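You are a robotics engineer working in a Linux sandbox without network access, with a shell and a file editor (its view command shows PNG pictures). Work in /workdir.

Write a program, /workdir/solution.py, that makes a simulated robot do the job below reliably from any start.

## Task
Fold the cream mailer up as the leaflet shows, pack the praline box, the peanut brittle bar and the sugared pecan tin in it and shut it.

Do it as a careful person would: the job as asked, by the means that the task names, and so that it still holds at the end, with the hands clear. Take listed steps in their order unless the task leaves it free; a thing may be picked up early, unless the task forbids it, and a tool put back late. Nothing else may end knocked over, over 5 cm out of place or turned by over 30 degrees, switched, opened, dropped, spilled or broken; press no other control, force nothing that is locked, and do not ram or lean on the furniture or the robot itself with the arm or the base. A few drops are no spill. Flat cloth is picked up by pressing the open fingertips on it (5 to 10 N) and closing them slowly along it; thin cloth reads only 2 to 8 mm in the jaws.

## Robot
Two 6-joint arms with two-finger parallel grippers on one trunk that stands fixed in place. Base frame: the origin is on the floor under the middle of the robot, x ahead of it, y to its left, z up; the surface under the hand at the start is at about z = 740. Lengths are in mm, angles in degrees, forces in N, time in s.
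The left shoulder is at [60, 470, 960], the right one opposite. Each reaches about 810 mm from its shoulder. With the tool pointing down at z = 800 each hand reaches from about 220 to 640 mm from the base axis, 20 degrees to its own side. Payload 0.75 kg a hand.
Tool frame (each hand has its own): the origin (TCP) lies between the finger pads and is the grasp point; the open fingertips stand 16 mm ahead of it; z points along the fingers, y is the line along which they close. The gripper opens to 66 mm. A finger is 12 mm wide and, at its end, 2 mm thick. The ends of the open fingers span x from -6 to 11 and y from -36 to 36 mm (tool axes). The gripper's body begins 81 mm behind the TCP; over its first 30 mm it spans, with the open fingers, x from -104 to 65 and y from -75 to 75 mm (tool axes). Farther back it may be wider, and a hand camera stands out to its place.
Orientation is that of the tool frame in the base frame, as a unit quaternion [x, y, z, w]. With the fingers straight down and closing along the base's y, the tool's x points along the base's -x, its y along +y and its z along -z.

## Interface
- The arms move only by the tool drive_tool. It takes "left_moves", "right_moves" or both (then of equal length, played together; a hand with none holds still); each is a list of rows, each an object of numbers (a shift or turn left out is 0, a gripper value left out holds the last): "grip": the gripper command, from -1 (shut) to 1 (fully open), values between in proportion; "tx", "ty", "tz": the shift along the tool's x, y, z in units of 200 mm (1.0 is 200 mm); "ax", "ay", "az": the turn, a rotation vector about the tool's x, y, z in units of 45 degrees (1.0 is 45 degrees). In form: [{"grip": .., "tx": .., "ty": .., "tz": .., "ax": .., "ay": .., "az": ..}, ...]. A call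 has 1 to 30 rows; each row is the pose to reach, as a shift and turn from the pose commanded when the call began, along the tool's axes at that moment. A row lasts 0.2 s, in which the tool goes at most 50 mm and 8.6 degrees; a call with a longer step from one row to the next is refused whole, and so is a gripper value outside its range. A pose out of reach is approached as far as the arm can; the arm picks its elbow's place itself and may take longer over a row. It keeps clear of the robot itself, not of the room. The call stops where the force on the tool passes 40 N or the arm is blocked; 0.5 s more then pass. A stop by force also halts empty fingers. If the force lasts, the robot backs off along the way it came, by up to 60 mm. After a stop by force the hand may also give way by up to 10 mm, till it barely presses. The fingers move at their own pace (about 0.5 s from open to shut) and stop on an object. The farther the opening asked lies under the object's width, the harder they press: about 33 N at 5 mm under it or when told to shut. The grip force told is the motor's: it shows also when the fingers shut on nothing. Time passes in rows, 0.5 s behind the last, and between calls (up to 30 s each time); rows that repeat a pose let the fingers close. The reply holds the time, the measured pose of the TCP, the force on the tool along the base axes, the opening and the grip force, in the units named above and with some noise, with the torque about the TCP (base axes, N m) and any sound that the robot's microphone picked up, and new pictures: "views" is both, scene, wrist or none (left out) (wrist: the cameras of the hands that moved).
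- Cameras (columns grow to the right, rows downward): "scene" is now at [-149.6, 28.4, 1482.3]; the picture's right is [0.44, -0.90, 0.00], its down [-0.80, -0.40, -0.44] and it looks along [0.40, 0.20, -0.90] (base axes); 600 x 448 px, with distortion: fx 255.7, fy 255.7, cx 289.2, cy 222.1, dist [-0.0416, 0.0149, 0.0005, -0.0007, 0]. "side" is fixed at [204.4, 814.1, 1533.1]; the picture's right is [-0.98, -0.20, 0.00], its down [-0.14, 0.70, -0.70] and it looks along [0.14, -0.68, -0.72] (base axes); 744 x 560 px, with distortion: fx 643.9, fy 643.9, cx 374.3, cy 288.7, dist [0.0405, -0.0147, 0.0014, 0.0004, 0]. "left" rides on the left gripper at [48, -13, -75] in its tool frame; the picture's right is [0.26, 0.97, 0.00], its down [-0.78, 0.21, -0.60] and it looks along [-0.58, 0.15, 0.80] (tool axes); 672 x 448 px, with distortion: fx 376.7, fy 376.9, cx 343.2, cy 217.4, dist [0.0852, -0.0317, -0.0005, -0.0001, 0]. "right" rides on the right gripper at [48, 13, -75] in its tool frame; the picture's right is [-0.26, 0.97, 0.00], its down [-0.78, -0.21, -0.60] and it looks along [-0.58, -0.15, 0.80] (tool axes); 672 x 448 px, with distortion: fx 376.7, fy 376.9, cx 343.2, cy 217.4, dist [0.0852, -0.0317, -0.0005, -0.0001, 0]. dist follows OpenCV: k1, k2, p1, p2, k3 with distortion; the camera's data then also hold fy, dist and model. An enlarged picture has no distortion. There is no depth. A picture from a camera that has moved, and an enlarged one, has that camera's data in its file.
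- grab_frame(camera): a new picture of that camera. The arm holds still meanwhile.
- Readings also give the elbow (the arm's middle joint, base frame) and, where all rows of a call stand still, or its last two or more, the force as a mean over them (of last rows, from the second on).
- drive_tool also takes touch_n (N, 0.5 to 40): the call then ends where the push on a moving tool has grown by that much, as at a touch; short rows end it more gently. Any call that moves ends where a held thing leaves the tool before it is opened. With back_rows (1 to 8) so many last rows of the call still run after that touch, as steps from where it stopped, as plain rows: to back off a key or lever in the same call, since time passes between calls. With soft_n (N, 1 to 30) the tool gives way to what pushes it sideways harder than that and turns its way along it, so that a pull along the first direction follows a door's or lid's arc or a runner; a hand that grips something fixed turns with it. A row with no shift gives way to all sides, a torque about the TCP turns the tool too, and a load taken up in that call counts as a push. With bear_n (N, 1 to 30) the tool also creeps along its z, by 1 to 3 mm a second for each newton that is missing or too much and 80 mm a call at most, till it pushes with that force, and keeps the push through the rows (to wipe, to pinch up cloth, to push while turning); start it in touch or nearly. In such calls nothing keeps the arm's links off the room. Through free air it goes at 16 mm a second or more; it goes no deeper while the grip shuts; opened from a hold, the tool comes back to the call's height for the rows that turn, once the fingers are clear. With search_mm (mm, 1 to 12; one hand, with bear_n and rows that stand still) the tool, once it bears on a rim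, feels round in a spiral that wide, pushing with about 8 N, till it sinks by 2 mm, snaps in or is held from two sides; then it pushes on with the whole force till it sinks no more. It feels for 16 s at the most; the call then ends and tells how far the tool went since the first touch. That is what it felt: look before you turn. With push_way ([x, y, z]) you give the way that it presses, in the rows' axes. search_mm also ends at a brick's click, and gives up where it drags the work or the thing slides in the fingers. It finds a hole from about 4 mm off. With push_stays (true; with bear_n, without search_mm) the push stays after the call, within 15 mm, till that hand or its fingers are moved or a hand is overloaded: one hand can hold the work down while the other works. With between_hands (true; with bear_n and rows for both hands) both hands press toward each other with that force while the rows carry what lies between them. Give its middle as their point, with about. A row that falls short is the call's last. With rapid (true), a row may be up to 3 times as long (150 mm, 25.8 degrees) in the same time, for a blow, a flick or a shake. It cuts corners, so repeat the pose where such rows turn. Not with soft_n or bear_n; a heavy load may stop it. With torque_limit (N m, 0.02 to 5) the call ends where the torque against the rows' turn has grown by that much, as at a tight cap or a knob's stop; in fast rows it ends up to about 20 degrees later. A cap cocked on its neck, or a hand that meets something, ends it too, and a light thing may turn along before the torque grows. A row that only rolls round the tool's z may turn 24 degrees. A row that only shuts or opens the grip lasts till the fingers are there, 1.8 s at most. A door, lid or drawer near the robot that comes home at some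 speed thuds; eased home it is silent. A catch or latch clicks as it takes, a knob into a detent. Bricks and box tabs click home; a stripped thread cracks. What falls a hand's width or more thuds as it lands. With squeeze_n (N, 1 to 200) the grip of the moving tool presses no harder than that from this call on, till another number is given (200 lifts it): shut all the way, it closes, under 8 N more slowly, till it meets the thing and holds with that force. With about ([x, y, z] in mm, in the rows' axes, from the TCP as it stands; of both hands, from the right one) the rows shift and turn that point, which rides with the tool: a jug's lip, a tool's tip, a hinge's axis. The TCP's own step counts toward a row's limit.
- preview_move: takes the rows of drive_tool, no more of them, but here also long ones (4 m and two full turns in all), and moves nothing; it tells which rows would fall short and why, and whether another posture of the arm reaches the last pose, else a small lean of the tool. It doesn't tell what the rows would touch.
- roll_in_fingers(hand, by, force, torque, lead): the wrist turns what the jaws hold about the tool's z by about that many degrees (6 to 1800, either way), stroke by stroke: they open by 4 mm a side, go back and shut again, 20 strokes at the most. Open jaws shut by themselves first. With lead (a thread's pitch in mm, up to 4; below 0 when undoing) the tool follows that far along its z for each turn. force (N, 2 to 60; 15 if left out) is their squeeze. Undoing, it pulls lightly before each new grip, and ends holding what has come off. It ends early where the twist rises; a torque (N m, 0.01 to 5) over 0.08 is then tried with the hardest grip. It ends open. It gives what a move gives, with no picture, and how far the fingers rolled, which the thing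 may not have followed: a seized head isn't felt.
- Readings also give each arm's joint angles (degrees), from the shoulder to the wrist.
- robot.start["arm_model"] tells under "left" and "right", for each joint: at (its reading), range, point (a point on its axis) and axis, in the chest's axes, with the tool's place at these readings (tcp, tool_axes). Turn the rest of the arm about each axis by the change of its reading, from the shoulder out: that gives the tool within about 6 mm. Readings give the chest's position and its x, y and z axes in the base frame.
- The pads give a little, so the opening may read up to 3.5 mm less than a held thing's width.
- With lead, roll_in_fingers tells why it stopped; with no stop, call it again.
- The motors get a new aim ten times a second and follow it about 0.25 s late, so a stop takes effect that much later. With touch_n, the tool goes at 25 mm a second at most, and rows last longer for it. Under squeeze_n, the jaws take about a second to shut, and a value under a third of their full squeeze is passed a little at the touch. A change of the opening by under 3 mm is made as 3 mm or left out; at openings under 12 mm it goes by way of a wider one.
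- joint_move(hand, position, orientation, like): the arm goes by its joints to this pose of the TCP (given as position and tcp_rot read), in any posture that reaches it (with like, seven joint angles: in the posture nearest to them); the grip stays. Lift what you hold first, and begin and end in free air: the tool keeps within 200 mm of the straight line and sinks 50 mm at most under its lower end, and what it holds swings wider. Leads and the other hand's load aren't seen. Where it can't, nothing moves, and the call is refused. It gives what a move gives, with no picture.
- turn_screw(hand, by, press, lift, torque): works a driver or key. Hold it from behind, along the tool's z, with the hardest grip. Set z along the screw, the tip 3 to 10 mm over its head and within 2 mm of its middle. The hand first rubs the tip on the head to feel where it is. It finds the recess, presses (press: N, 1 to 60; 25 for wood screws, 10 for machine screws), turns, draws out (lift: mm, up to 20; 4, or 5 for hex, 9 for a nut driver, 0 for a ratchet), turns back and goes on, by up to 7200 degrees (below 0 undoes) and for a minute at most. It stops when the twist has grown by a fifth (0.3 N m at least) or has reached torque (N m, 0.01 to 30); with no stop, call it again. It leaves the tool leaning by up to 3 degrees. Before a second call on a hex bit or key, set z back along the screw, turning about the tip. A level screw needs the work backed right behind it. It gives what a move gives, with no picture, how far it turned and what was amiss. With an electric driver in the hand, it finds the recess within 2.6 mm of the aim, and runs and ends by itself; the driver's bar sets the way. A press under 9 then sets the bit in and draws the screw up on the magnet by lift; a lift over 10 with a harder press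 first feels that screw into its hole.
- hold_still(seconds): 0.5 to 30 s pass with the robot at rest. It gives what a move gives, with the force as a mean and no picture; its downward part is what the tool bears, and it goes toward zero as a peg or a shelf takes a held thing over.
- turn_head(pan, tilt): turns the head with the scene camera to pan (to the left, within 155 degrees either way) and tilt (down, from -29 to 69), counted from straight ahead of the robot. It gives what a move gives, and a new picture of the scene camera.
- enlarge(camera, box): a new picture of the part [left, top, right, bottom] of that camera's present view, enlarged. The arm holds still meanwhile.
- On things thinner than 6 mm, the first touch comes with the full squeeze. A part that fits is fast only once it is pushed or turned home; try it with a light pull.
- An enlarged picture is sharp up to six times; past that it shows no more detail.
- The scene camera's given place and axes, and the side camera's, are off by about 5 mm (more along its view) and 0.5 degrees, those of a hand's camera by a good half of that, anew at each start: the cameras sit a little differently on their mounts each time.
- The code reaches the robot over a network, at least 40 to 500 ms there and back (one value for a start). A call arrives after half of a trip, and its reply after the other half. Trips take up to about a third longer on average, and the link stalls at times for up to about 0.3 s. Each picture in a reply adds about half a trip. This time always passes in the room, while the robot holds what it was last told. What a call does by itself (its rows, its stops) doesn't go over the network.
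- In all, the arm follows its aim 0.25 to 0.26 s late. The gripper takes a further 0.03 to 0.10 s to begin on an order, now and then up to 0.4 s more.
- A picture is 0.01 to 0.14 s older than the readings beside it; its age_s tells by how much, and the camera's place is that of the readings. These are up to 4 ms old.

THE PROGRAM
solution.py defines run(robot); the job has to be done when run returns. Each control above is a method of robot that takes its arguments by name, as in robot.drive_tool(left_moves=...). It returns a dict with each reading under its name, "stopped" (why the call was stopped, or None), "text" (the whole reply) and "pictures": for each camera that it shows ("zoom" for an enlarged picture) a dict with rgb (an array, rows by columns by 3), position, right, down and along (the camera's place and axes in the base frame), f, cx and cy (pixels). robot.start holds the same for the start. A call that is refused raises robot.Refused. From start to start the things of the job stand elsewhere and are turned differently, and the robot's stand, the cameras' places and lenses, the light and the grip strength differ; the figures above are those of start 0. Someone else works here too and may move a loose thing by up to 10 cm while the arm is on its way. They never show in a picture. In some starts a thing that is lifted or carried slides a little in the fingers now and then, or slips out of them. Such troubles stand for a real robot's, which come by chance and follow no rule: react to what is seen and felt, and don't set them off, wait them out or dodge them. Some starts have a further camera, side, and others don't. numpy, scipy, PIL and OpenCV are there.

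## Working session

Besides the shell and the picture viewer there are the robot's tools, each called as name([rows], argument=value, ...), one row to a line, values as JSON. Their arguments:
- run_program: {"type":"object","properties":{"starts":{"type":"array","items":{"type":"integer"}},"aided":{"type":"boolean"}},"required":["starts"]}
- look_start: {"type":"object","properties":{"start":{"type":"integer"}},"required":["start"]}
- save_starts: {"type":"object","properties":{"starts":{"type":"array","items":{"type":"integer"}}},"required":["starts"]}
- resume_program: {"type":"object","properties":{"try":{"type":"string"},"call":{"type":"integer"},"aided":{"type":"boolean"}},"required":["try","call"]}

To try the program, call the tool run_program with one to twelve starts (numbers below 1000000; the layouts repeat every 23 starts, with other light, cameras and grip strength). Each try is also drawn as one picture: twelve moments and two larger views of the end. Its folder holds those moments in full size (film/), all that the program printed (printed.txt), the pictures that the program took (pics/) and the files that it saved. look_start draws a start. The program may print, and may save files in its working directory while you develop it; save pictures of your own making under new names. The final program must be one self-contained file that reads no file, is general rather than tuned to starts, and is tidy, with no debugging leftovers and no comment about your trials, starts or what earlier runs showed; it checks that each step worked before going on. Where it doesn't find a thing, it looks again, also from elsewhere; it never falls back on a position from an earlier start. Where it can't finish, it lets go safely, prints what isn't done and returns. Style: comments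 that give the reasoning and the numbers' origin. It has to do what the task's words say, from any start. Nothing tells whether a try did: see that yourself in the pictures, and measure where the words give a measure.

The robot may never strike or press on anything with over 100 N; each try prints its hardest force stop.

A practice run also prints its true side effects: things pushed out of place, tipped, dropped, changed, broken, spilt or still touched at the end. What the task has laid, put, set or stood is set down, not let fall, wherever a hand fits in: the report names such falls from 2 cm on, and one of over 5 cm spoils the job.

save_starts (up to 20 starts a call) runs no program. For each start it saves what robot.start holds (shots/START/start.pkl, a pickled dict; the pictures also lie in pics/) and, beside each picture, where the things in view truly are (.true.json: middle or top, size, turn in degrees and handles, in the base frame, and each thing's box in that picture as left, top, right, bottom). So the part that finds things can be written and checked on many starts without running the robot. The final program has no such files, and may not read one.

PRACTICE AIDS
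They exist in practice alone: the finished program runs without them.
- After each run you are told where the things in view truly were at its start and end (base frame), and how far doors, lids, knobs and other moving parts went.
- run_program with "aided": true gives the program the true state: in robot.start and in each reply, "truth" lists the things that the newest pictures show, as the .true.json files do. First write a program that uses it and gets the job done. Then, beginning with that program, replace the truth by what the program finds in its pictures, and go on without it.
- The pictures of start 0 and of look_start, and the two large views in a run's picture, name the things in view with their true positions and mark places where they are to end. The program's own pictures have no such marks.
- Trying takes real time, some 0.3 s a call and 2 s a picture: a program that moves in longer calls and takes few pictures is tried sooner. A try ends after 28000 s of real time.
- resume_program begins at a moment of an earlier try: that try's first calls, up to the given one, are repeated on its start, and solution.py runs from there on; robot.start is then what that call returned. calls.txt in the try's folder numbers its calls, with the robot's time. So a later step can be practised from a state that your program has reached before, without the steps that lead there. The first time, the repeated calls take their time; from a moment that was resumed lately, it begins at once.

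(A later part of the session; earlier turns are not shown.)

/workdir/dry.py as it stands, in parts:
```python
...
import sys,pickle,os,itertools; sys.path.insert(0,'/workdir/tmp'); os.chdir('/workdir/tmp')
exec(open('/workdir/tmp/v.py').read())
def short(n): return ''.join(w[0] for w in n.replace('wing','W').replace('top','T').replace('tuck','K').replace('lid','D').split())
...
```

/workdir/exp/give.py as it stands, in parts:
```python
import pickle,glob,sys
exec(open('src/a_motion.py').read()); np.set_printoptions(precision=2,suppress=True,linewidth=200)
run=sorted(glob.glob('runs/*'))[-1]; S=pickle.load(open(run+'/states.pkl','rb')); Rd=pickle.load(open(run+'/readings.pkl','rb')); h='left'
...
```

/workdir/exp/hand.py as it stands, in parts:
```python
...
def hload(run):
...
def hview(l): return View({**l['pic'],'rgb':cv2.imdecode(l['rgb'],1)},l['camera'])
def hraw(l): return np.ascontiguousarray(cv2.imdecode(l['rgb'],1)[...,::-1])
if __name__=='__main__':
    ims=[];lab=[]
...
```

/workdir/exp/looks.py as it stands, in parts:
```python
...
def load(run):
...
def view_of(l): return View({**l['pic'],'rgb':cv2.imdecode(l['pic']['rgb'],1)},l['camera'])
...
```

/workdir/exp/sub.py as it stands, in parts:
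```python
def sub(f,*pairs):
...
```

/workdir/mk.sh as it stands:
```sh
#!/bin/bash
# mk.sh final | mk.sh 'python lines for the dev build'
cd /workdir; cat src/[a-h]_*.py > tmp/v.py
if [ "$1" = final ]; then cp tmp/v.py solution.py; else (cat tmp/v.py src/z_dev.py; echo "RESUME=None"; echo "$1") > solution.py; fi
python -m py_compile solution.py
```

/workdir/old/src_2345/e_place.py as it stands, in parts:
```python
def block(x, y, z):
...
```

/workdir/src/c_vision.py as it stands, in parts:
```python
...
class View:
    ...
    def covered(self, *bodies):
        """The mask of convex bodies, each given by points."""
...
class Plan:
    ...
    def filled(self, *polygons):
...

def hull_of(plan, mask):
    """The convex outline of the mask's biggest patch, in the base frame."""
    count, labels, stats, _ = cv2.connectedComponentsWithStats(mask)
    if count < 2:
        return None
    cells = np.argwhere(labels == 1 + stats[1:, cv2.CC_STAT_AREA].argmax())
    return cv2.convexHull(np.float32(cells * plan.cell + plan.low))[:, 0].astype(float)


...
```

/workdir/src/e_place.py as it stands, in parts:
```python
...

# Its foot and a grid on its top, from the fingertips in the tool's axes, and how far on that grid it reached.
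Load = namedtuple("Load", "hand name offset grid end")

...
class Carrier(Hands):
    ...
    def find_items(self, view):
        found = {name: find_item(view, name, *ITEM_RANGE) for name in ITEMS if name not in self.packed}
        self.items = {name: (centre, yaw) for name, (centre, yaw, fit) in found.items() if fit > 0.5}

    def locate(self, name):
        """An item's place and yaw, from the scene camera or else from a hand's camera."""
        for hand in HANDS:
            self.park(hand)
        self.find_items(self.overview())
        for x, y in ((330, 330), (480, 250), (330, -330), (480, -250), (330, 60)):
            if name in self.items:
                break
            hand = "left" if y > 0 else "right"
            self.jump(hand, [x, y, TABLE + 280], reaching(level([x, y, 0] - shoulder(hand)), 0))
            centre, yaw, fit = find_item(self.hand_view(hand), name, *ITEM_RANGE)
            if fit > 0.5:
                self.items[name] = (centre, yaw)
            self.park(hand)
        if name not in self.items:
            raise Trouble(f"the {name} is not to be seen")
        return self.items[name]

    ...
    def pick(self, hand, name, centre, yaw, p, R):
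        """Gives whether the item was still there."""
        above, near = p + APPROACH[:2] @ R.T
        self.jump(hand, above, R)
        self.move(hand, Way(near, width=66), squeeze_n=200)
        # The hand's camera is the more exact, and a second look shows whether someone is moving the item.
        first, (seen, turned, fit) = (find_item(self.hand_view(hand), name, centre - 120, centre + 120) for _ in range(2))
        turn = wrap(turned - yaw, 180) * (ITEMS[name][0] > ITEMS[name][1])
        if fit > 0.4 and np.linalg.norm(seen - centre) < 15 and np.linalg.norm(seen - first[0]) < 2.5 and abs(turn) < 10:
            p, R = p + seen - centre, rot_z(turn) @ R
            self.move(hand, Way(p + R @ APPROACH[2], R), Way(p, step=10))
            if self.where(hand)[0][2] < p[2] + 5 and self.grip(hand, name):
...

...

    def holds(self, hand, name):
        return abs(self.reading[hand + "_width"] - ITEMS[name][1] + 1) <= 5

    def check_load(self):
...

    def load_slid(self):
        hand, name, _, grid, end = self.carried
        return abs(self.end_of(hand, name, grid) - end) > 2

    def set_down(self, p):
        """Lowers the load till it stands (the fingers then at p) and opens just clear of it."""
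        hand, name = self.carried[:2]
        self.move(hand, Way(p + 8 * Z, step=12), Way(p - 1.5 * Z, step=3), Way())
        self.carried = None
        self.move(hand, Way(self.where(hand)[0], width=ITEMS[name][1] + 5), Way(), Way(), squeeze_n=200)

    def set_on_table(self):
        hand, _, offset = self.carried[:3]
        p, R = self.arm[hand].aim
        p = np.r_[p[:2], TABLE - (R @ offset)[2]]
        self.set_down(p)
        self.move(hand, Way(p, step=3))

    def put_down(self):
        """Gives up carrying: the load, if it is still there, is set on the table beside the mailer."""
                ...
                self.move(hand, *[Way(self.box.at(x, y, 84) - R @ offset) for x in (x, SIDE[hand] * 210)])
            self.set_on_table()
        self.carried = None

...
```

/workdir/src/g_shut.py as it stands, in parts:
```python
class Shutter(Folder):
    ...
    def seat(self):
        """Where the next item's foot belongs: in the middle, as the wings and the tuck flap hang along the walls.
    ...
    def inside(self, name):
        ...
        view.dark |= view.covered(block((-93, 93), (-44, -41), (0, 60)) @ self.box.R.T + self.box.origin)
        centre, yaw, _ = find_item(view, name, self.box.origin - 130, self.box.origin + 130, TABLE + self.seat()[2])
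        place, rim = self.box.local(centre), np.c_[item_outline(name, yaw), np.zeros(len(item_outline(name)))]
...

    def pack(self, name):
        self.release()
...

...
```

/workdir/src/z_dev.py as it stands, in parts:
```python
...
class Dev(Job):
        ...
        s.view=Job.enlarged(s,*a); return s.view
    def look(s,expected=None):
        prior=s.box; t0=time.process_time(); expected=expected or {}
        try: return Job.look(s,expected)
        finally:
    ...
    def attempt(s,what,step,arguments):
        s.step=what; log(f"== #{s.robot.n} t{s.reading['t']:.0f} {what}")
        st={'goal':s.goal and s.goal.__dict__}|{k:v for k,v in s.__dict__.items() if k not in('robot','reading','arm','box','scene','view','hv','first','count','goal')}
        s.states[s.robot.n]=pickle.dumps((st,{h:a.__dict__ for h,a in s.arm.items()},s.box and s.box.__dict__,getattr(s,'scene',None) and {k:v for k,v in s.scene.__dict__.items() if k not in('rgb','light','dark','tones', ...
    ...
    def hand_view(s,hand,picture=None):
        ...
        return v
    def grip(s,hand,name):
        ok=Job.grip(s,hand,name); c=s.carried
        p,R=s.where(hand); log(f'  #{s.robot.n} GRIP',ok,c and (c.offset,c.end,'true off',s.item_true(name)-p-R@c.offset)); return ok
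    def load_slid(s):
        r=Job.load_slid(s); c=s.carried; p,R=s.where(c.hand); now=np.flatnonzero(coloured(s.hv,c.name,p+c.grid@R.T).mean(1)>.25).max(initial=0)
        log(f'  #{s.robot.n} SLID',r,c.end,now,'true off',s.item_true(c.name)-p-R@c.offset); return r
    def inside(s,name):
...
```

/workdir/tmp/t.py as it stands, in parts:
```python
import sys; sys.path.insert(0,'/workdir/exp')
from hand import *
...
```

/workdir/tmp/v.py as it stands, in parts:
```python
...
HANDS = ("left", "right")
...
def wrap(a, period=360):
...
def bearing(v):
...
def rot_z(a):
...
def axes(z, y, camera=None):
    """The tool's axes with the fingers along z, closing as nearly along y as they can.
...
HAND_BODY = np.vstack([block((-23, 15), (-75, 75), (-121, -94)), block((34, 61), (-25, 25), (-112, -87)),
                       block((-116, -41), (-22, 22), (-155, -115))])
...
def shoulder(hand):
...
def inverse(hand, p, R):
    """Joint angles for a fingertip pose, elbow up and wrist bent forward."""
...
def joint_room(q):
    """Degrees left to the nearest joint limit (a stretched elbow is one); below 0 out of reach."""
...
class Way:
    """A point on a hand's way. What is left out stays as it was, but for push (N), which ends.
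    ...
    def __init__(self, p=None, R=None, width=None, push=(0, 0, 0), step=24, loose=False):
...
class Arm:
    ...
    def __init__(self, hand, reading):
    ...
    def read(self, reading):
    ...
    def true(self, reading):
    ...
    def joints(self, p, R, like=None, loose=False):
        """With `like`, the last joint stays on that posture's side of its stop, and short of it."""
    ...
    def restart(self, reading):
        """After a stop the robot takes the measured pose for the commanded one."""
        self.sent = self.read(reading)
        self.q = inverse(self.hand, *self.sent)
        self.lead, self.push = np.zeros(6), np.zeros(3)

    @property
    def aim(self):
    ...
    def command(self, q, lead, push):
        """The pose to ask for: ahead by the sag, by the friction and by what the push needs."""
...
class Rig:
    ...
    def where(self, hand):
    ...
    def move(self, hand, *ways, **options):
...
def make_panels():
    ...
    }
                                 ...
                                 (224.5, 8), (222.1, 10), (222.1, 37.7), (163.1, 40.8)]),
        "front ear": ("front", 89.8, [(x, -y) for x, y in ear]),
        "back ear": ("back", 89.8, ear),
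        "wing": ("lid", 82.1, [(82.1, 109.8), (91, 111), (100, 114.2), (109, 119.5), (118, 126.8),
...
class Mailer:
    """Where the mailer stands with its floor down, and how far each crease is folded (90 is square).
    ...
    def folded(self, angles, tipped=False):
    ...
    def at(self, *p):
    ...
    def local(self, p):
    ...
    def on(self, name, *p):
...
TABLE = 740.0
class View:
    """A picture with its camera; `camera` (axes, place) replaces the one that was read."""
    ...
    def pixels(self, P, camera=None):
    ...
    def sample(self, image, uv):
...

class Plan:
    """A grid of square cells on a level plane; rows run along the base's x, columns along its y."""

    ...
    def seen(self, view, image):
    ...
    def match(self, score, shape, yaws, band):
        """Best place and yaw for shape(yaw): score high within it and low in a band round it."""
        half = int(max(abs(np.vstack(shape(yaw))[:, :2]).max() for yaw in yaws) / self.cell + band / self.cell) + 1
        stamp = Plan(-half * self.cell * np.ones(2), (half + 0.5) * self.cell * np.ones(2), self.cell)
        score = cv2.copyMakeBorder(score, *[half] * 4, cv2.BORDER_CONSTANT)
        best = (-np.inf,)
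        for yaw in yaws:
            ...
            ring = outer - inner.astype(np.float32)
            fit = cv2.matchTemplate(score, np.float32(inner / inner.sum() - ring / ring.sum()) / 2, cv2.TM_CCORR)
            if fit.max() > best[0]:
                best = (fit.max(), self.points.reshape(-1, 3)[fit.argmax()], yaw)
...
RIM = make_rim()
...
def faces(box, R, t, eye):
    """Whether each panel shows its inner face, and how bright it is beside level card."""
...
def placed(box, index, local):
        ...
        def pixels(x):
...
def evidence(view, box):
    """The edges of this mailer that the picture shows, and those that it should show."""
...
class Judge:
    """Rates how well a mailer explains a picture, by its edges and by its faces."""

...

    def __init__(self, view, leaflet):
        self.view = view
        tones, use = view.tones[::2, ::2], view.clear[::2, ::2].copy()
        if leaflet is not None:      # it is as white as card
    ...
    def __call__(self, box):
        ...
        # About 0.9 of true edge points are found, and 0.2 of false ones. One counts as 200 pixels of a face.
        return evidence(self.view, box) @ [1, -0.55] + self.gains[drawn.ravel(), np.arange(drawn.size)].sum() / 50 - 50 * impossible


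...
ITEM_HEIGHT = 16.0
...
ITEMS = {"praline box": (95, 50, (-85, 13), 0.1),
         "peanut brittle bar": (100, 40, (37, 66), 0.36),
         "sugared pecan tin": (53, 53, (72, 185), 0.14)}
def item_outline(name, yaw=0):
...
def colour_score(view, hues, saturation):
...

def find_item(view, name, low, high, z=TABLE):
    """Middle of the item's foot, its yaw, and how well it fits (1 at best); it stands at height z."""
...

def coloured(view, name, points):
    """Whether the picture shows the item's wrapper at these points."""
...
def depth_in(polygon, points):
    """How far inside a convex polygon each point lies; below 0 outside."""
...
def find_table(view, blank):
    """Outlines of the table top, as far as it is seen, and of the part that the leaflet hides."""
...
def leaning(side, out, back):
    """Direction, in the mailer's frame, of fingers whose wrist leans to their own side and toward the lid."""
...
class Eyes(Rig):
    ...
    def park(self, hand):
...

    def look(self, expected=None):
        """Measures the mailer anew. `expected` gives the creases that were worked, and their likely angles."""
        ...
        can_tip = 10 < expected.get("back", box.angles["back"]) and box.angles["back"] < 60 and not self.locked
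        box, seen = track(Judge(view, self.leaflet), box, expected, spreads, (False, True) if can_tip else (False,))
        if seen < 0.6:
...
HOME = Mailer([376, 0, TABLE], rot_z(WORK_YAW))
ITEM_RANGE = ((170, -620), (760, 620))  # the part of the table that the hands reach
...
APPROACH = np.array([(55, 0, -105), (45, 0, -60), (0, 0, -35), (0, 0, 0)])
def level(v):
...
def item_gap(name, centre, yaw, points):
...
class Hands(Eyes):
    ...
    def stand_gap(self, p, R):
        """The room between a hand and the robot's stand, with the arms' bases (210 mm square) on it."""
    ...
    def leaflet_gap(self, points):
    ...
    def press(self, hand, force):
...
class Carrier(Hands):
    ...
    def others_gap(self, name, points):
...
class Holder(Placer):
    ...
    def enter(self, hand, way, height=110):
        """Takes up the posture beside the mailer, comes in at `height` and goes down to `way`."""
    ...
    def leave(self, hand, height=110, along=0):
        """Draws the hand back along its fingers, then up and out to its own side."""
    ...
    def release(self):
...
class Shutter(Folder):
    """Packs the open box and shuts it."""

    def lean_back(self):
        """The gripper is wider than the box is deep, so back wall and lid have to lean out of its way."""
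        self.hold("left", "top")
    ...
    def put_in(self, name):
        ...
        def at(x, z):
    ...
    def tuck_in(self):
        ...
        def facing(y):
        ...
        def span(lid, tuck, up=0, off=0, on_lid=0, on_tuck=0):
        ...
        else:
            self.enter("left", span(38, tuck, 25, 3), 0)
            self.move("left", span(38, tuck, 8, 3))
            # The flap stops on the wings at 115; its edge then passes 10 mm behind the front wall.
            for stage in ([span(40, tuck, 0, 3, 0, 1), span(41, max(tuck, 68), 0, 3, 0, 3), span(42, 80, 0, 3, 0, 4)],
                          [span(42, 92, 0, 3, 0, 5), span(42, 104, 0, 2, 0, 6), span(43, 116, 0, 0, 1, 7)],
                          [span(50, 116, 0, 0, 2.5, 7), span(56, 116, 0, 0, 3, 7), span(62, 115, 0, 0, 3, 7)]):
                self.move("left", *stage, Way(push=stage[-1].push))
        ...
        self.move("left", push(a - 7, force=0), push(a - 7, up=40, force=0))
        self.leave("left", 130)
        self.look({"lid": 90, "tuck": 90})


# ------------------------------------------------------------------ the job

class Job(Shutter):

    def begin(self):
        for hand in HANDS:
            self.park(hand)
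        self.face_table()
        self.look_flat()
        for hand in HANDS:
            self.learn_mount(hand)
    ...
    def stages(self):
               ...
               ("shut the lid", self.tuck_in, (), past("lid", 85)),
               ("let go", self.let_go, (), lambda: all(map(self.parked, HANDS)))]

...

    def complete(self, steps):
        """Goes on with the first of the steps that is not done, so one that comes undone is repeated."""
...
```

View /workdir/tmp/a.png

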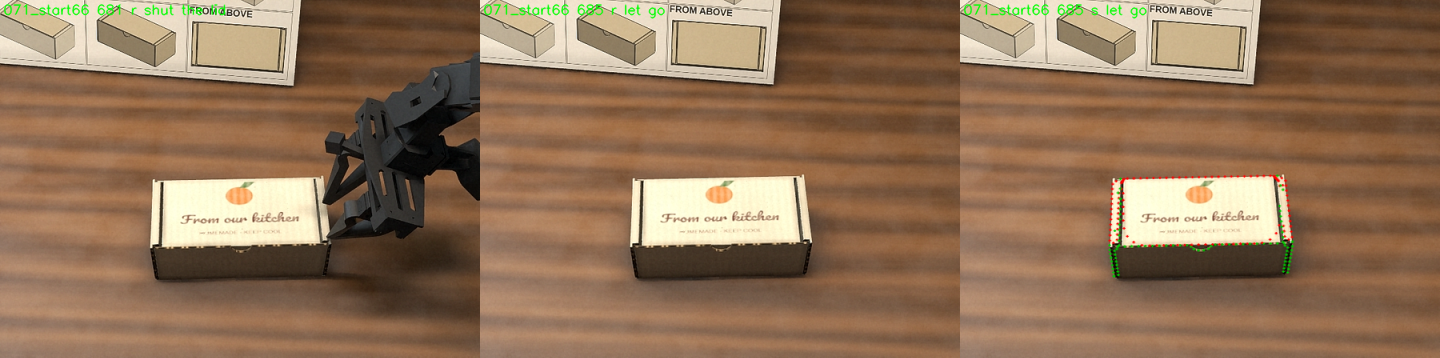

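```bash
cd /workdir && cat exp/sub.py
cat > tmp/e.py <<'E'
import sys; sys.path.insert(0,'/workdir/exp')
from sub import sub
sub('a_motion.py',
('''        """After a stop the robot takes the measured pose for the commanded one."""
        self.sent = self.read(reading)
        self.q = inverse(self.hand, *self.sent)
        self.lead, self.push = np.zeros(6), np.zeros(3)
''','''        """A stop drops the commanded pose; the new one is that under which the arm rests where it is."""
        self.q = inverse(self.hand, *self.read(reading))
        self.lead, self.push = np.zeros(6), np.zeros(3)
        self.sent = self.command(self.q, self.lead, self.push)
'''))
sub('c_vision.py',
('''        """Best place and yaw for shape(yaw): score high within it and low in a band round it."""
''','''        """Best place and yaw for shape(yaw): score high within it and low in a band round it.

        Where the score has an edge field behind it, the edges along the shape's outline count too.
        """
'''),
('''            fit = cv2.matchTemplate(score, np.float32(inner / inner.sum() - ring / ring.sum()) / 2, cv2.TM_CCORR)
''','''            weights = (inner / inner.sum() - ring / ring.sum()) / 2
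            if score.ndim > 2:
                outline = edge_field(cv2.GaussianBlur(np.float32(3 * inner), (0, 0), 0.6))
                weights = np.dstack([weights, outline / np.linalg.norm(outline, axis=2).sum()])
            fit = cv2.matchTemplate(score, np.float32(weights), cv2.TM_CCORR)
'''),
('''class Plan:
''','''def edge_field(image):
    """Edges as vectors of twice their angle, so that their sign does not count; a step of 1 gives length 0.5."""
    across, down = (np.atleast_3d(cv2.Sobel(image, -1, *order)) / 4 for order in ((1, 0), (0, 1)))
    field = np.dstack([(across ** 2 - down ** 2).sum(2), 2 * (across * down).sum(2)])
    return field / (np.linalg.norm(field, axis=2, keepdims=True) + 1)


class Plan:
'''),
(('def find_item(','def coloured('),'''def wrapper_edges(view, points):
    """The edge field on a grid of points. Unlike a wrapper's colour, its edges outlast the glare on it."""
    green, blue = view.rgb[..., 1], view.rgb[..., 2]
    tones = np.dstack([view.tones, (green - blue) / (green + blue + 20) / 0.07])
    return edge_field(2 * view.sample(tones, view.pixels(points)))


def find_item(view, name, low, high, z=TABLE):
    """Middle of the item's foot, its yaw, and how well it fits (up to 1 each for colour and edges); it stands at height z."""
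    colour, middle = colour_score(view, *ITEMS[name][2:]), z + ITEM_HEIGHT / 2
    round_one = ITEMS[name][0] == ITEMS[name][1]
    plan = Plan(low, high, 3, middle)
    _, centre, yaw = plan.match(plan.seen(view, colour), lambda yaw: [item_outline(name, yaw)],
                                [0] if round_one else range(0, 180, 10), 10)
    eye = view.camera[1]

    def shape(yaw):
        """The outlines of top and foot, as the camera sees them on the plane through the middle."""
        rays = item_outline(name, yaw) + centre[:2] - eye[:2]
        both = np.vstack([rays * (eye[2] - middle) / (eye[2] - height) for height in (z, z + ITEM_HEIGHT)])
        return [cv2.convexHull(np.float32(both + eye[:2] - centre[:2]))[:, 0]]

    for cell, reach, step in ((2, 90, 5), (1, 6, 1)):
        plan = Plan(centre - 100, centre + 100, cell, middle)
        score = np.dstack([plan.seen(view, colour), wrapper_edges(view, plan.points)])
        fit, centre, yaw = plan.match(score, shape, [0] if round_one else yaw + np.arange(-reach, reach, step), 6)
    return np.r_[centre[:2], z], yaw, fit


'''))
E
python tmp/e.py && cp tmp/v.py tmp/v_old.py && ./mk.sh 'Dev.TRIES=3' && ls shots/4 shots/4/pics && python - <<'E'
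import json,glob
f=sorted(glob.glob('/workdir/shots/4/**/*scene*.true.json',recursive=True))[0]; T=json.load(open(f)); print(f, [ {k:t[k] for k in t} for t in T if 'tin' in t['name']])
E
```

```text
def sub(f,*pairs):
    f='/workdir/src/'+f; s=open(f).read()
    for a,b in pairs:
        if isinstance(a,tuple):
            i=s.index(a[0]); j=s.index(a[1],i) if a[1] else len(s); s=s[:i]+b+s[j:]
        else:
            assert a in s,a; s=s.replace(a,b)
    open(f,'w').write(s)
shots/4:
pics
start.pkl

shots/4/pics:
000_left.json
000_left.png
000_left.true.json
000_right.json
000_right.png
000_right.true.json
000_scene.json
000_scene.png
000_scene.true.json
000_side.json
000_side.png
000_side.true.jsonTraceback (most recent call last):
  File "<stdin>", line 2, in <module>
TypeError: string indices must be integers, not 'str'
```

```bash
cd /workdir && cat > exp/items.py <<'E'
import sys; sys.path.insert(0,'/workdir/exp')
from hand import *
import v_old as O, glob, json, re
rows=[]
def truth(p):
    T=json.load(open(p)); T=T if isinstance(T,list) else [x for v in T.values() if isinstance(v,list) for x in v]
    return {t['name']:t for t in T if isinstance(t,dict) and t.get('name') in ITEMS}
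if 'shots' in sys.argv:
  for s in range(23):
    st=pickle.load(open(f'/workdir/shots/{s}/start.pkl','rb'))
    for cam in ('scene','side'):
        if cam not in st['pictures']: continue
        v=View(st['pictures'][cam]); T=truth(f'/workdir/shots/{s}/pics/000_{cam}.true.json')
        for n in ITEMS:
            c,y,f=find_item(v,n,*ITEM_RANGE); c0,y0,f0=O.find_item(v,n,*ITEM_RANGE); t=T.get(n)
            e=np.linalg.norm(c[:2]-t['centre'][:2]) if t else -1; e0=np.linalg.norm(c0[:2]-t['centre'][:2]) if t else -1
            ey=abs(wrap(y-t['yaw'],180)) if t and 'tin' not in n else 0
            rows.append((s,cam,n[-3:],round(e),round(ey),round(f,2),round(e0),round(f0,2)))
  good=[r for r in rows if 0<=r[3]<22]; print(len(good),'good fits',np.percentile([r[5] for r in good],[0,5,25,50]).round(2),'yaw',np.percentile([r[4] for r in good],[50,95,100]))
  print([r for r in good if r[5]<.8]); print('bad',[r for r in rows if r not in good])
if 'hand' in sys.argv:
  for r in sorted(glob.glob('/workdir/runs/071*')):
    r=r.split('/')[-1]
    for l in hload(r):
        v=hview(l); p,R=l['where']
        if l['by']=='end_of' and p[2]>755: continue
        mid=p+(-R@APPROACH[1] if l['by']!='end_of' else 0); t0=time.time()
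        res=sorted([(*find_item(v,n,mid-120,mid+120),n) for n in ITEMS],key=lambda x:np.linalg.norm((x[0]-mid)[:2])-30*x[2]); dt=time.time()-t0
        c,y,f,n=res[0]; c0,y0,f0=O.find_item(v,n,mid-120,mid+120)
        rows.append((r[9:],l['n'],l['by'][:3],n[-3:],round(np.linalg.norm((c-mid)[:2])),round(f,2),round(np.linalg.norm(c-c0),1),round(f0,2),round(max(x[2] for x in res[1:]),2)))
  print(len(rows),dt,np.percentile([r[5] for r in rows],[0,5,25,50]).round(2)); [print(r) for r in rows if r[5]<.85 or r[6]>2.5 or r[4]>12]
E
python exp/items.py shots | sed 's/np.float64//g; s/np.float32//g'; python exp/items.py hand | sed 's/np.float64//g; s/np.float32//g'
```

```text
127 good fits [0.6 0.8 1.4 1.4] yaw [ 0.  2. 16.]
[(5, 'side', 'bar', 14, 16, (0.68), 25, (0.26)), (13, 'scene', 'box', 9, 3, (0.73), 38, (0.39)), (13, 'side', 'bar', 3, 6, (0.56), 5, (0.4)), (13, 'side', 'tin', 6, 0, (0.7), 6, (0.33)), (15, 'side', 'bar', 5, 2, (0.64), 4, (0.34)), (17, 'side', 'bar', 18, 12, (0.59), 9, (0.4)), (18, 'side', 'box', 5, 2, (0.63), 28, (0.41))]
bad [(2, 'side', 'box', 57, 28, (0.44), 167, (0.24)), (3, 'side', 'tin', 23, 0, (0.46), 3, (0.24)), (6, 'side', 'tin', 151, 0, (0.45), 157, (0.22)), (7, 'side', 'tin', 22, 0, (0.98), 20, (0.48)), (8, 'side', 'tin', 185, 0, (0.36), 180, (0.18)), (10, 'side', 'bar', 158, 3, (0.49), 164, (0.26)), (10, 'side', 'tin', 39, 0, (0.3), 89, (0.24)), (13, 'scene', 'bar', 529, 85, (0.65), 532, (0.35)), (14, 'scene', 'box', 31, 75, (0.65), 9, (0.36)), (15, 'side', 'tin', 109, 0, (0.39), 113, (0.23)), (18, 'side', 'tin', 898, 0, (0.47), 888, (0.21))]
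201 0.6782119274139404 [0.6 0.8 1.1 1.5]
('46', 533, 'end', 'box', 4, (0.86), (13.9), (0.3), (0.69))
('46', 578, 'end', 'bar', 1, (0.57), (40.3), (0.21), (0.58))
('46', 619, 'end', 'tin', 3, (0.79), (72.9), (0.23), (0.64))
('46', 637, 'end', 'tin', 3, (1.16), (3.0), (0.52), (0.63))
('46', 652, 'end', 'tin', 7, (0.75), (80.8), (0.24), (0.67))
('46', 670, 'end', 'tin', 3, (1.18), (3.0), (0.51), (0.64))
('46', 685, 'end', 'tin', 4, (0.76), (75.3), (0.23), (0.67))
('48', 82, 'end', 'tin', 5, (1.07), (3.2), (0.42), (0.6))
('48', 535, 'end', 'bar', 6, (1.0), (3.2), (0.57), (0.52))
('48', 580, 'end', 'tin', 6, (0.77), (24.3), (0.23), (0.64))
('49', 428, '<ge', 'box', 2, (1.52), (3.2), (0.7), (0.7))
('49', 509, 'end', 'tin', 3, (0.82), (73.8), (0.23), (0.56))
('49', 542, 'end', 'tin', 1, (0.72), (28.1), (0.2), (0.56))
('49', 575, 'end', 'tin', 4, (0.81), (78.7), (0.22), (0.6))
('55', 507, '<ge', 'box', 79, (1.66), (0.0), (0.81), (0.67))
('55', 508, '<ge', 'box', 79, (1.67), (0.0), (0.81), (0.66))
('55', 582, 'end', 'tin', 2, (1.2), (3.2), (0.64), (0.63))
('59', 513, 'end', 'tin', 1, (1.13), (3.0), (0.49), (0.62))
('60', 593, 'end', 'bar', 2, (0.59), (14.9), (0.2), (0.58))
('60', 634, 'end', 'tin', 4, (0.74), (72.9), (0.2), (0.63))
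('60', 667, 'end', 'tin', 1, (0.74), (65.2), (0.18), (0.63))
('60', 700, 'end', 'tin', 2, (0.75), (72.5), (0.23), (0.6))
('61', 57, 'end', 'box', 3, (1.05), (22.0), (0.33), (0.62))
('61', 84, 'end', 'box', 0, (1.11), (19.2), (0.34), (0.64))
('61', 111, 'end', 'box', 1, (1.09), (20.6), (0.33), (0.64))
('64', 57, 'end', 'box', 3, (0.88), (19.0), (0.34), (0.68))
('64', 560, 'end', 'box', 1, (0.71), (15.1), (0.23), (0.65))
('64', 616, 'end', 'bar', 1, (0.68), (32.8), (0.21), (0.5))
('64', 642, 'end', 'tin', 4, (1.23), (2.8), (0.72), (0.67))
('66', 461, 'end', 'box', 1, (0.98), (19.7), (0.36), (0.67))
('66', 536, 'end', 'tin', 6, (0.83), (1.4), (0.3), (0.65))
('67', 498, '<ge', 'box', 86, (1.62), (0.0), (0.79), (0.62))
('67', 499, '<ge', 'box', 86, (1.6), (0.0), (0.78), (0.61))
('67', 580, 'end', 'bar', 2, (0.69), (35.3), (0.19), (0.47))
('67', 611, 'end', 'bar', 3, (0.89), (25.9), (0.28), (0.63))
('67', 658, 'end', 'tin', 1, (0.92), (17.0), (0.28), (0.66))
('68', 529, 'end', 'tin', 2, (0.82), (21.4), (0.24), (0.65))
```

```bash
cd /workdir && cat > exp/slid.py <<'E'
import sys; sys.path.insert(0,'/workdir/exp')
from hand import *
import glob,re
for r in sorted(glob.glob('/workdir/runs/071*')):
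    log=open(r+'/log.txt').read(); r=r.split('/')[-1]; H=[l for l in hload(r) if l['by']=='end_of']; out=[]
    for m in re.finditer(r'#(\d+) SLID (\w+) .*true off \[(.*)\]',log):
        n=int(m[1]); i=[l['n'] for l in H].index(n); a,b=H[i-1],H[i]; name=[k for k in ITEMS if k in a['step']][0]
        z0=float(re.findall(r"GRIP True.*array\(\[(.*)\]\)\)",log[:m.start()])[-1].split(',')[2]); dz=float(m[3].split()[2])-z0
        (p,R),(length,width)=a['where'],ITEMS[name][:2]
        along=level(-R[:,0]); cell=.7
        ahead,across=np.meshgrid(np.arange(-20,length/2+3,cell),np.arange(5-width/2,width/2-5,cell),indexing='ij')
        grid=(ahead[...,None]*along+across[...,None]*R[:,1]+(756-p[2])*Z)@R
        A=wrapper_edges(hview(a),p+grid@R.T); p,R=b['where']; v=hview(b); c=[]
        for d in range(0,9):
            B=wrapper_edges(v,p+grid@R.T-d*Z); c.append((A*B).sum()/np.linalg.norm(A)/np.linalg.norm(B))
        out.append(f'{name[-3:]} dz{dz:.1f} best{np.argmax(c)} c0 {c[0]:.2f} max {max(c):.2f}')
    print(r[9:],' | '.join(out))
E
python exp/slid.py
```

```text
46 box dz-0.1 best0 c0 0.76 max 0.76 | bar dz0.2 best0 c0 0.55 max 0.55 | tin dz0.7 best0 c0 0.55 max 0.55 | tin dz-0.2 best0 c0 0.65 max 0.65 | tin dz-0.4 best0 c0 0.63 max 0.63
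48 box dz0.3 best0 c0 0.84 max 0.84 | bar dz-1.3 best0 c0 0.45 max 0.45 | tin dz0.9 best0 c0 0.47 max 0.47
49 box dz0.4 best0 c0 0.80 max 0.80 | bar dz0.4 best0 c0 0.53 max 0.53 | tin dz0.2 best0 c0 0.59 max 0.59 | tin dz-0.1 best0 c0 0.62 max 0.62 | tin dz0.5 best0 c0 0.61 max 0.61
55 box dz-0.4 best0 c0 0.84 max 0.84 | bar dz-2.1 best0 c0 0.63 max 0.63 | tin dz-0.1 best0 c0 0.61 max 0.61
59 box dz0.0 best0 c0 0.80 max 0.80 | bar dz-0.1 best0 c0 0.57 max 0.57 | tin dz0.5 best0 c0 0.61 max 0.61
60 box dz-0.4 best0 c0 0.87 max 0.87 | bar dz0.3 best0 c0 0.61 max 0.61 | tin dz-0.2 best0 c0 0.60 max 0.60 | tin dz-0.2 best0 c0 0.67 max 0.67 | tin dz1.0 best0 c0 0.67 max 0.67
61 
62 
64 box dz-4.4 best4 c0 0.08 max 0.58 | bar dz-0.5 best0 c0 0.50 max 0.50 | tin dz-1.5 best0 c0 0.59 max 0.59
66 box dz0.4 best0 c0 0.74 max 0.74 | bar dz0.3 best0 c0 0.36 max 0.36 | tin dz0.0 best0 c0 0.51 max 0.51
67 box dz0.9 best0 c0 0.85 max 0.85 | bar dz-2.6 best2 c0 0.14 max 0.50 | bar dz0.3 best0 c0 0.69 max 0.69 | tin dz0.6 best0 c0 0.68 max 0.68
68 box dz0.5 best0 c0 0.89 max 0.89 | bar dz0.9 best0 c0 0.54 max 0.54 | tin dz1.4 best0 c0 0.65 max 0.65
```

```bash
cd /workdir && cat > tmp/e.py <<'E'
import sys; sys.path.insert(0,'/workdir/exp')
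from sub import sub
sub('c_vision.py',
('''    """Middle of the item's foot, its yaw, and how well it fits (up to 1 each for colour and edges); it stands at height z."""
''','''    """Middle of the item's foot, its yaw, and whether it is truly seen there; it stands at height z."""
'''),
(('''    return np.r_[centre[:2], z], yaw, fit
''','def hull_of'),'''    top = plan.seen(view, colour)[plan.filled(centre[:2] + item_outline(name, yaw)) > 0]
    # Colour and edges add up to 1 each. Other things' edges reach 0.7, but lack the colour.
    return np.r_[centre[:2], z], yaw, fit > least and (top > 0).mean() > 0.15


'''),
('def find_item(view, name, low, high, z=TABLE):','def find_item(view, name, low, high, z=TABLE, least=0.7):'))
sub('e_place.py',
('''# Its foot and a grid on its top, from the fingertips in the tool's axes, and how far on that grid it reached.
Load = namedtuple("Load", "hand name offset grid end")''','''# Its foot and a grid on its top, from the fingertips in the tool's axes, and the edges seen on that grid.
Load = namedtuple("Load", "hand name offset grid edges")'''),
('''(centre, yaw, fit) in found.items() if fit > 0.5}''','''(centre, yaw, seen) in found.items() if seen}'''),
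('''            centre, yaw, fit = find_item(self.hand_view(hand), name, *ITEM_RANGE)
            if fit > 0.5:''','''            centre, yaw, seen = find_item(self.hand_view(hand), name, *ITEM_RANGE)
            if seen:'''),
(('''        first, (seen, turned, fit)''','    def holds('),'''        first, (now, turned, seen) = (find_item(self.hand_view(hand), name, centre - 120, centre + 120) for _ in range(2))
        turn = wrap(turned - yaw, 180) * (ITEMS[name][0] > ITEMS[name][1])
        if seen and np.linalg.norm(now - centre) < 15 and np.linalg.norm(now - first[0]) < 2.5 and abs(turn) < 10:
            p, R = p + now - centre, rot_z(turn) @ R
            self.move(hand, Way(p + R @ APPROACH[2], R), Way(p, step=10))
            if self.where(hand)[0][2] < p[2] + 5 and self.grip(hand, name, now):
                return True
            self.move(hand, Way(self.where(hand)[0], width=66), Way(), Way(), Way(p + R @ APPROACH[2]), squeeze_n=200)
        self.move(hand, Way(above))
        return False

    def grip(self, hand, name, centre):
        """Closes on the item, notes how it sits in the fingers and lifts it. Sweets dent from 7 N on."""
        self.move(hand, Way(width=0), Way(), Way(), squeeze_n=5)
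        (p, R), (length, width), view = self.where(hand), ITEMS[name][:2], self.hand_view(hand)
        along, below = level(-R[:, 0]), (TABLE - p[2]) * Z
        now, _, seen = find_item(view, name, centre - 60, centre + 60, least=0.9)
        ahead = ((now if seen else centre) - p) @ along
        if not self.holds(hand, name) or abs(ahead) > 14:
            return False
        u, v = np.meshgrid(np.arange(-20, length / 2 + 3, 0.7), np.arange(5 - width / 2, width / 2 - 5, 0.7))
        grid = (u[..., None] * along + v[..., None] * R[:, 1] + below + ITEM_HEIGHT * Z) @ R
        self.carried = Load(hand, name, (ahead * along + below) @ R, grid, wrapper_edges(view, p + grid @ R.T))
        self.move(hand, Way(p + 30 * Z, step=12))
        self.check_load()
        return True

'''),
(('    def load_slid(','    def set_down('),'''    def load_slid(self):
        """Whether the load's lettering no longer shows where it did, or shows as if 2 mm or more lower."""
        hand, _, _, grid, before = self.carried
        (p, R), view = self.where(hand), self.hand_view(hand)
        fields = [wrapper_edges(view, p + grid @ R.T - drop * Z) for drop in (0, *range(2, 9))]
        alike = [(before * field).sum() / np.linalg.norm(before) / np.linalg.norm(field) for field in fields]
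        return alike[0] < max(0.25, *alike[1:])

'''),
('''        self.set_down(p)
        self.move(hand, Way(p, step=3))
''','''        self.set_down(p)
        self.move(hand, Way(p, step=3))
        return p + R @ offset
'''),
('''    def set_on_table(self):
''','''    def set_on_table(self):
        """Gives the place of its foot."""
'''))
sub('g_shut.py',
('''            self.set_on_table()
            if not self.grip(hand, name):''','''            if not self.grip(hand, name, self.set_on_table()):'''),
(('''        centre, yaw, _ = find_item(view''','    def pack('),'''        centre, _, seen = find_item(view, name, self.box.origin - 130, self.box.origin + 130, TABLE + self.seat()[2], 0.3)
        place = self.box.local(centre)
        return place if seen and abs(place[0]) < 75 and abs(place[1]) < 50 else None

'''))
sub('z_dev.py',
('''    def grip(s,hand,name):
        ok=Job.grip(s,hand,name); c=s.carried''','''    def grip(s,hand,name,centre):
        ok=Job.grip(s,hand,name,centre); c=s.carried'''),
("c and (c.offset,c.end,'true off'","c and (c.offset,'true off'"),
("; now=np.flatnonzero(coloured(s.hv,c.name,p+c.grid@R.T).mean(1)>.25).max(initial=0)",""),
("r,c.end,now,","r,"))
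E
python tmp/e.py && ./mk.sh 'Dev.TRIES=3' && cat > exp/inside.py <<'E'
import sys; sys.path.insert(0,'/workdir/exp')
from looks import *
import glob, v as V
rows=[]
for r in sorted(glob.glob('/workdir/runs/071*')+glob.glob('/workdir/runs/06[23]*')):
    r=r.split('/')[-1]
    try: L=load(r)
    except FileNotFoundError: continue
    for l in L:
        if not l['step'].startswith('pack') or l['holder'][0] or not l['true']: continue
        if any(h[0][2]<900 for h in l['hands'].values()): continue
        name=l['step'][9:]; view=view_of(l); box=Mailer(**l['seen'])
        view.dark|=view.covered(block((-93,93),(-44,-41),(0,60))@box.R.T+box.origin)
        z=743+16*len(l['packed']); c,_,seen=find_item(view,name,box.origin-130,box.origin+130,z,0.3); pl=box.local(c)
        got=seen and abs(pl[0])<75 and abs(pl[1])<50
        T={t['name']:t for t in l['truth']}; m=T.get('cream mailer'); t=T.get(name); tp=None
        if t and m: tp=(np.array(t['centre'])-m['centre'])@rot_z(m['yaw'])
        isin=tp is not None and abs(tp[0])<80 and abs(tp[1])<50
        strong=find_item(view,name,box.origin-130,box.origin+130,z,0.6)[2]
        rows.append((r,l['n'],name[-3:],bool(got),isin,(pl-tp)[:2].round(1) if got and isin else None,bool(strong)))
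print(len(rows),sum(r[4] for r in rows)); [print(r) for r in rows if r[3]!=r[4] or r[5] is not None and (abs(r[5]).max()>3 or not r[6])]
E
python exp/inside.py
```

```text
211 40
('062_start3', 508, 'bar', True, np.True_, array([ 0.7, 10. ]), True)
```

```bash
cd /workdir && cat > tmp/e.py <<'E'
import sys; sys.path.insert(0,'/workdir/exp')
from sub import sub
sub('c_vision.py',
('''    """Rates how well a mailer explains a picture, by its edges and by its faces."""''','''    """Rates how well a mailer explains a picture, by its edges and by its faces; a second picture may count too."""'''),
('''    def __init__(self, view, leaflet):
        self.view = view
''','''    def __init__(self, view, leaflet, second=None):
        self.view, self.second = view, second and Judge(second, leaflet)
'''),
('''        return evidence(self.view, box) @ [1, -0.55] + self.gains[drawn.ravel(), np.arange(drawn.size)].sum() / 50 - 50 * impossible
''','''        rating = evidence(self.view, box) @ [1, -0.55] + self.gains[drawn.ravel(), np.arange(drawn.size)].sum() / 50
        return rating - 50 * impossible + (self.second(box) if self.second else 0)
'''))
sub('d_eyes.py',
('def look(self, expected=None):','def look(self, expected=None, second=None):'),
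('Judge(view, self.leaflet)','Judge(view, self.leaflet, second)'))
sub('g_shut.py',
('TABLE + self.seat()[2], 0.3)','TABLE + self.seat()[2], 0.5)'),
('''    """Packs the open box and shuts it."""
''','''    """Packs the open box and shuts it."""

    checked = None      # the mailer as it was last seen from two sides, with the hands off
'''),
('''        self.leave("left", 130)
        self.look({"lid": 90, "tuck": 90})
''','''        self.leave("left", 130)
        self.check_lid()

    def check_lid(self):
        """To the scene camera a half-raised lid is edge-on and its flap looks like a shut lid, so a hand looks too."""
        self.release()
        R, (facing, place) = self.box.R @ axes(leaning(-1, 20, 0), Y, -X), self.mount["left"]
        self.jump("left", self.box.at(0, 0, 85) - R @ (330 * facing[:, 2] + place), R)
        self.move("left", Way(width=66), Way(), Way())
        side_view = self.hand_view("left")
        self.park("left")
        self.look({"lid": 90, "tuck": 90}, side_view)
        self.checked = self.box
'''),
('''            self.enter("left", span(38, tuck, 25, 3), 0)
            self.move("left", span(38, tuck, 8, 3))
''','''            # A lid that has been down before rests lower. Up to 50 the flap still swings clear of the wall.
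            low = np.clip(lid + 2, 42, 50)
            first = max(lid + 2, 38)
            self.enter("left", span(first, tuck, 25, 3), 0)
            self.move("left", span(first, tuck, 8, 3))
'''),
('''            for stage in ([span(40, tuck, 0, 3, 0, 1), span(41, max(tuck, 68), 0, 3, 0, 3), span(42, 80, 0, 3, 0, 4)],
                          [span(42, 92, 0, 3, 0, 5), span(42, 104, 0, 2, 0, 6), span(43, 116, 0, 0, 1, 7)],
''','''            for stage in ([span(first + 2, tuck, 0, 3, 0, 1), span(first + 3, max(tuck, 68), 0, 3, 0, 3), span(low, 80, 0, 3, 0, 4)],
                          [span(low, 92, 0, 3, 0, 5), span(low, 104, 0, 2, 0, 6), span(low + 1, 116, 0, 0, 1, 7)],
'''),
('[span(50, 116, 0, 0, 2.5, 7)','[span(51, 116, 0, 0, 2.5, 7)'))
sub('h_run.py',
(('''               ("let go"''','    def complete('),'''               ("check the lid", self.check_lid, (), lambda: self.checked is self.box)]

'''))
sub('z_dev.py',
('def look(s,expected=None):','def look(s,expected=None,second=None):'),
('return Job.look(s,expected)','return Job.look(s,expected,second)'),
("'hv','first','count','goal')","'hv','first','count','goal','checked')"))
E
python tmp/e.py && ./mk.sh 'Dev.TRIES=3' && cat > exp/placesim.py <<'E'
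"""kinematic simulation of place() and the picks for packing, over all layouts with noise"""
import sys,pickle,os,json; sys.path.insert(0,'/workdir/tmp')
exec(open('/workdir/tmp/v.py').read())
np.set_printoptions(precision=0,suppress=True,linewidth=200)
def truth(p):
    T=json.load(open(p)); T=T if isinstance(T,list) else [x for v in T.values() if isinstance(v,list) for x in v]
    return {t['name']:t for t in T if isinstance(t,dict)}
def layout(s):
    f=f'/workdir/tmp/lay{s}.pkl'
    if os.path.exists(f): return pickle.load(open(f,'rb'))
    st=pickle.load(open(f'/workdir/shots/{s}/start.pkl','rb')); T={}
    for cam in st['pictures']: T.update(truth(f'/workdir/shots/{s}/pics/000_{cam}.true.json'))
    m=T['cream mailer']; b=Mailer([*m['centre'][:2],740],rot_z(m['yaw'])); table,leaf=find_table(View(st['pictures']['scene']),b)
    L=dict(start={k:v for k,v in st.items() if k!='pictures'},box=(b.origin,b.yaw),table=table,leaflet=leaf,items={n:(np.r_[T[n]['centre'][:2],740.],T[n]['yaw']) for n in ITEMS if n in T})
    pickle.dump(L,open(f,'wb')); return L
class Sim(Job):
    def where(s,h): return s.arm[h].aim
    def call(s,*a,**k): pass
    def look(s,*a): pass
    def look_flat(s): pass
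    def overview(s): pass
    def survey(s): s.find_items(None)
    def find_items(s,v): s.items={n:v for n,v in s.T.items() if n not in s.packed}
    def note(s,k,v): s.w[k]=min(s.w.get(k,999),v)
    def jump(s,h,p,R,like=None):
        a=s.arm[h]; a.q=a.joints(np.array(p,float),R,like,True); a.sent=a.command(a.q,0*a.q,0*Z); s.note('jump',joint_room(a.q)); s.note('stand',s.stand_gap(*a.sent))
    def move_both(s,ways,**k):
        for h,w in ways.items():
            a=s.arm[h]; rows=a.plan(w)
            for r in rows: s.note('stand',s.stand_gap(*r[4])); s.note('leaflet',s.leaflet_gap(HAND_BODY@r[4][1].T+r[4][0]))
            a.q,a.lead,a.push,a.width,a.sent=rows[-1]
    def feel_down(s,*hs,depths=None):
        for h in hs: s.move(h,Way(s.arm[h].aim[0]-10*Z))
    def pick(s,h,name,c,yaw,p,R):
        if name==s.nudge:
            s.nudge=None
            for _ in range(99):
                q=c+rot_z(s.rng.uniform(0,360))@X*s.rng.uniform(70,100)
                rim=placed(s.box,RIM[0],np.c_[RIM[1],np.zeros(len(RIM[1]))])
                if depth_in(s.table,q)>50 and s.leaflet_gap(q)>50 and item_gap(name,q,yaw,rim)>10 and s.others_gap(name,q[:2]+item_outline(name,yaw))>10 and min(np.linalg.norm((q-shoulder(k))[:2]) for k in HANDS)<620: s.T[name]=(q,yaw); s.log.append('moved'); return False
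        s.jump(h,p+R@APPROACH[0],R); s.move(h,*[Way(p+R@a) for a in APPROACH[1:]],Way(p+30*Z)); s.carried=Load(h,name,R.T@(c-p),None,0); s.log.append('pick '+name[-3:]); return True
    def check_load(s): pass
    def load_slid(s): return False
    def holds(s,*a): return True
    def set_down(s,p):
        c=s.carried; Job.set_down(s,p); p,R=s.where(c.hand); s.T[c.name]=(np.r_[(p+R@c.offset)[:2],740],bearing(R[:,1])+90)
    def pull(s,h,name,c,yaw):
        s.log.append('pull '+name[-3:]); Job.pull(s,h,name,c,yaw); s.T[name]=(np.r_[s.where(h)[0][:2],740],yaw+s.rng.normal(0,8))
    def drag(s,route):
        s.p0={}; press=s.feel_down
        def fd(*hs): press(*hs); s.p0={h:s.where(h)[0] for h in HANDS}
        s.feel_down=fd
        try: Job.drag(s,route)
        finally: del s.feel_down
        a,b=[s.p0[h] for h in HANDS]; c,d=[s.where(h)[0] for h in HANDS]; t=wrap(bearing(d-c)-bearing(b-a)); o=(c+d)/2+rot_z(t)@(s.box.origin-(a+b)/2)
        k=np.clip(abs(t)/25+np.linalg.norm(o[:2]-s.box.origin[:2])/100,.4,1.5)
        s.box=Mailer(np.r_[o[:2]+s.rng.normal(0,2*k,2),740],rot_z(s.box.yaw+t+s.rng.normal(0,k))); s.log.append(f'drag({s.box.origin[0]:.0f},{s.box.origin[1]:.0f},{s.box.yaw:.0f})')
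def make(n,seed):
    L=layout(n); rng=np.random.default_rng(seed*100+n)
    class R0: start=L['start']; Refused=KeyError
    g=Sim(R0); off=np.r_[rng.normal(0,4,2),0]; g.rng=rng; g.w={}; g.log=[]
    g.box=Mailer(L['box'][0]+off,rot_z(L['box'][1])); g.table=L['table']+off[:2]; g.leaflet=L['leaflet']+off[:2]; g.T={k:(c+off,y) for k,(c,y) in L['items'].items()}
    g.nudge=rng.choice([*ITEMS,None])
    for h in HANDS: g.arm[h].zero=rng.normal(0,[.7,.7,.7,2.5,1.5,3]); g.park(h)
    return g
if __name__=='__main__':
  for n in eval(sys.argv[1]):
    for seed in eval(sys.argv[2]):
        g=make(n,seed); err=''
        try:
            g.place(); g.log.append('|')
            g.box=Mailer(HOME.origin,HOME.R).folded({'front':89,'back':64,**{f'{h} {k}':90 for h in HANDS for k in('outer','top','inner','front ear','back ear')}}); g.locked={'front':89}
            for name in g.T: g.put_in(name); g.packed.append(name)
        except Trouble as t: err='!! '+str(t)
        bad={k:round(v) for k,v in g.w.items() if v<{'jump':0,'stand':11,'leaflet':0}[k]}
        if err or bad or len(sys.argv)>3 or len(g.log)>13: print(n,seed,err,bad,' '.join(g.log),flush=True)
E
time python exp/placesim.py 'range(23)' '[0]' v 2>&1 | cut -c1-260
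```

```text
0 0  {'stand': 9} moved pick bar pick tin drag(379,53,-139) drag(375,1,-92) | pick box pick bar pick tin
1 0  {} pick bar drag(378,0,-90) | moved pick box pick bar pick tin
2 0 !! there is no free place for the praline box {} pick box
3 0  {} pull bar pick bar drag(377,-0,-89) | moved pick box pick bar pick tin
4 0 !! the hands find no place to press the blank {} 
5 0 !! the hands find no place to press the blank {} 
6 0 !! there is no free place for the peanut brittle bar {} pick bar
7 0  {} pick bar moved pick tin drag(375,-6,-92) | pick box pick bar pick tin
8 0  {} pick tin drag(370,-0,-89) | pick box pick bar pick tin
9 0 !! there is no free place for the praline box {} pick box
10 0  {} pick box pick bar drag(374,1,-92) | pick box pick bar pick tin
11 0  {} pick bar drag(377,2,-90) | pick box pick bar moved pick tin
12 0  {} moved pick box drag(375,-1,-90) | pick box pick bar pick tin
13 0 !! there is no free place for the peanut brittle bar {} pull bar pick bar
14 0  {} pick bar drag(376,-1,-90) | pull box moved pick box pick bar pick tin
15 0 !! there is no free place for the praline box {} pick box
16 0  {} pick bar pick tin drag(378,1,-90) | pick box pick bar pick tin
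17 0 !! there is no free place for the praline box {} pick box
18 0  {} pick box pick bar pick tin drag(380,-23,-124) drag(369,1,-90) | pick box pick bar pick tin
19 0  {} moved pick bar drag(378,0,-91) | pick box pick bar pick tin
20 0 !! there is no free place for the peanut brittle bar {} pick bar
21 0 !! there is no free place for the praline box {} pick box
22 0 !! the sugared pecan tin lies out of reach {} pick bar drag(374,-2,-92) | pick box pick bar pull tin
real	0m8.226s
user	0m8.610s
sys	0m0.203s
```

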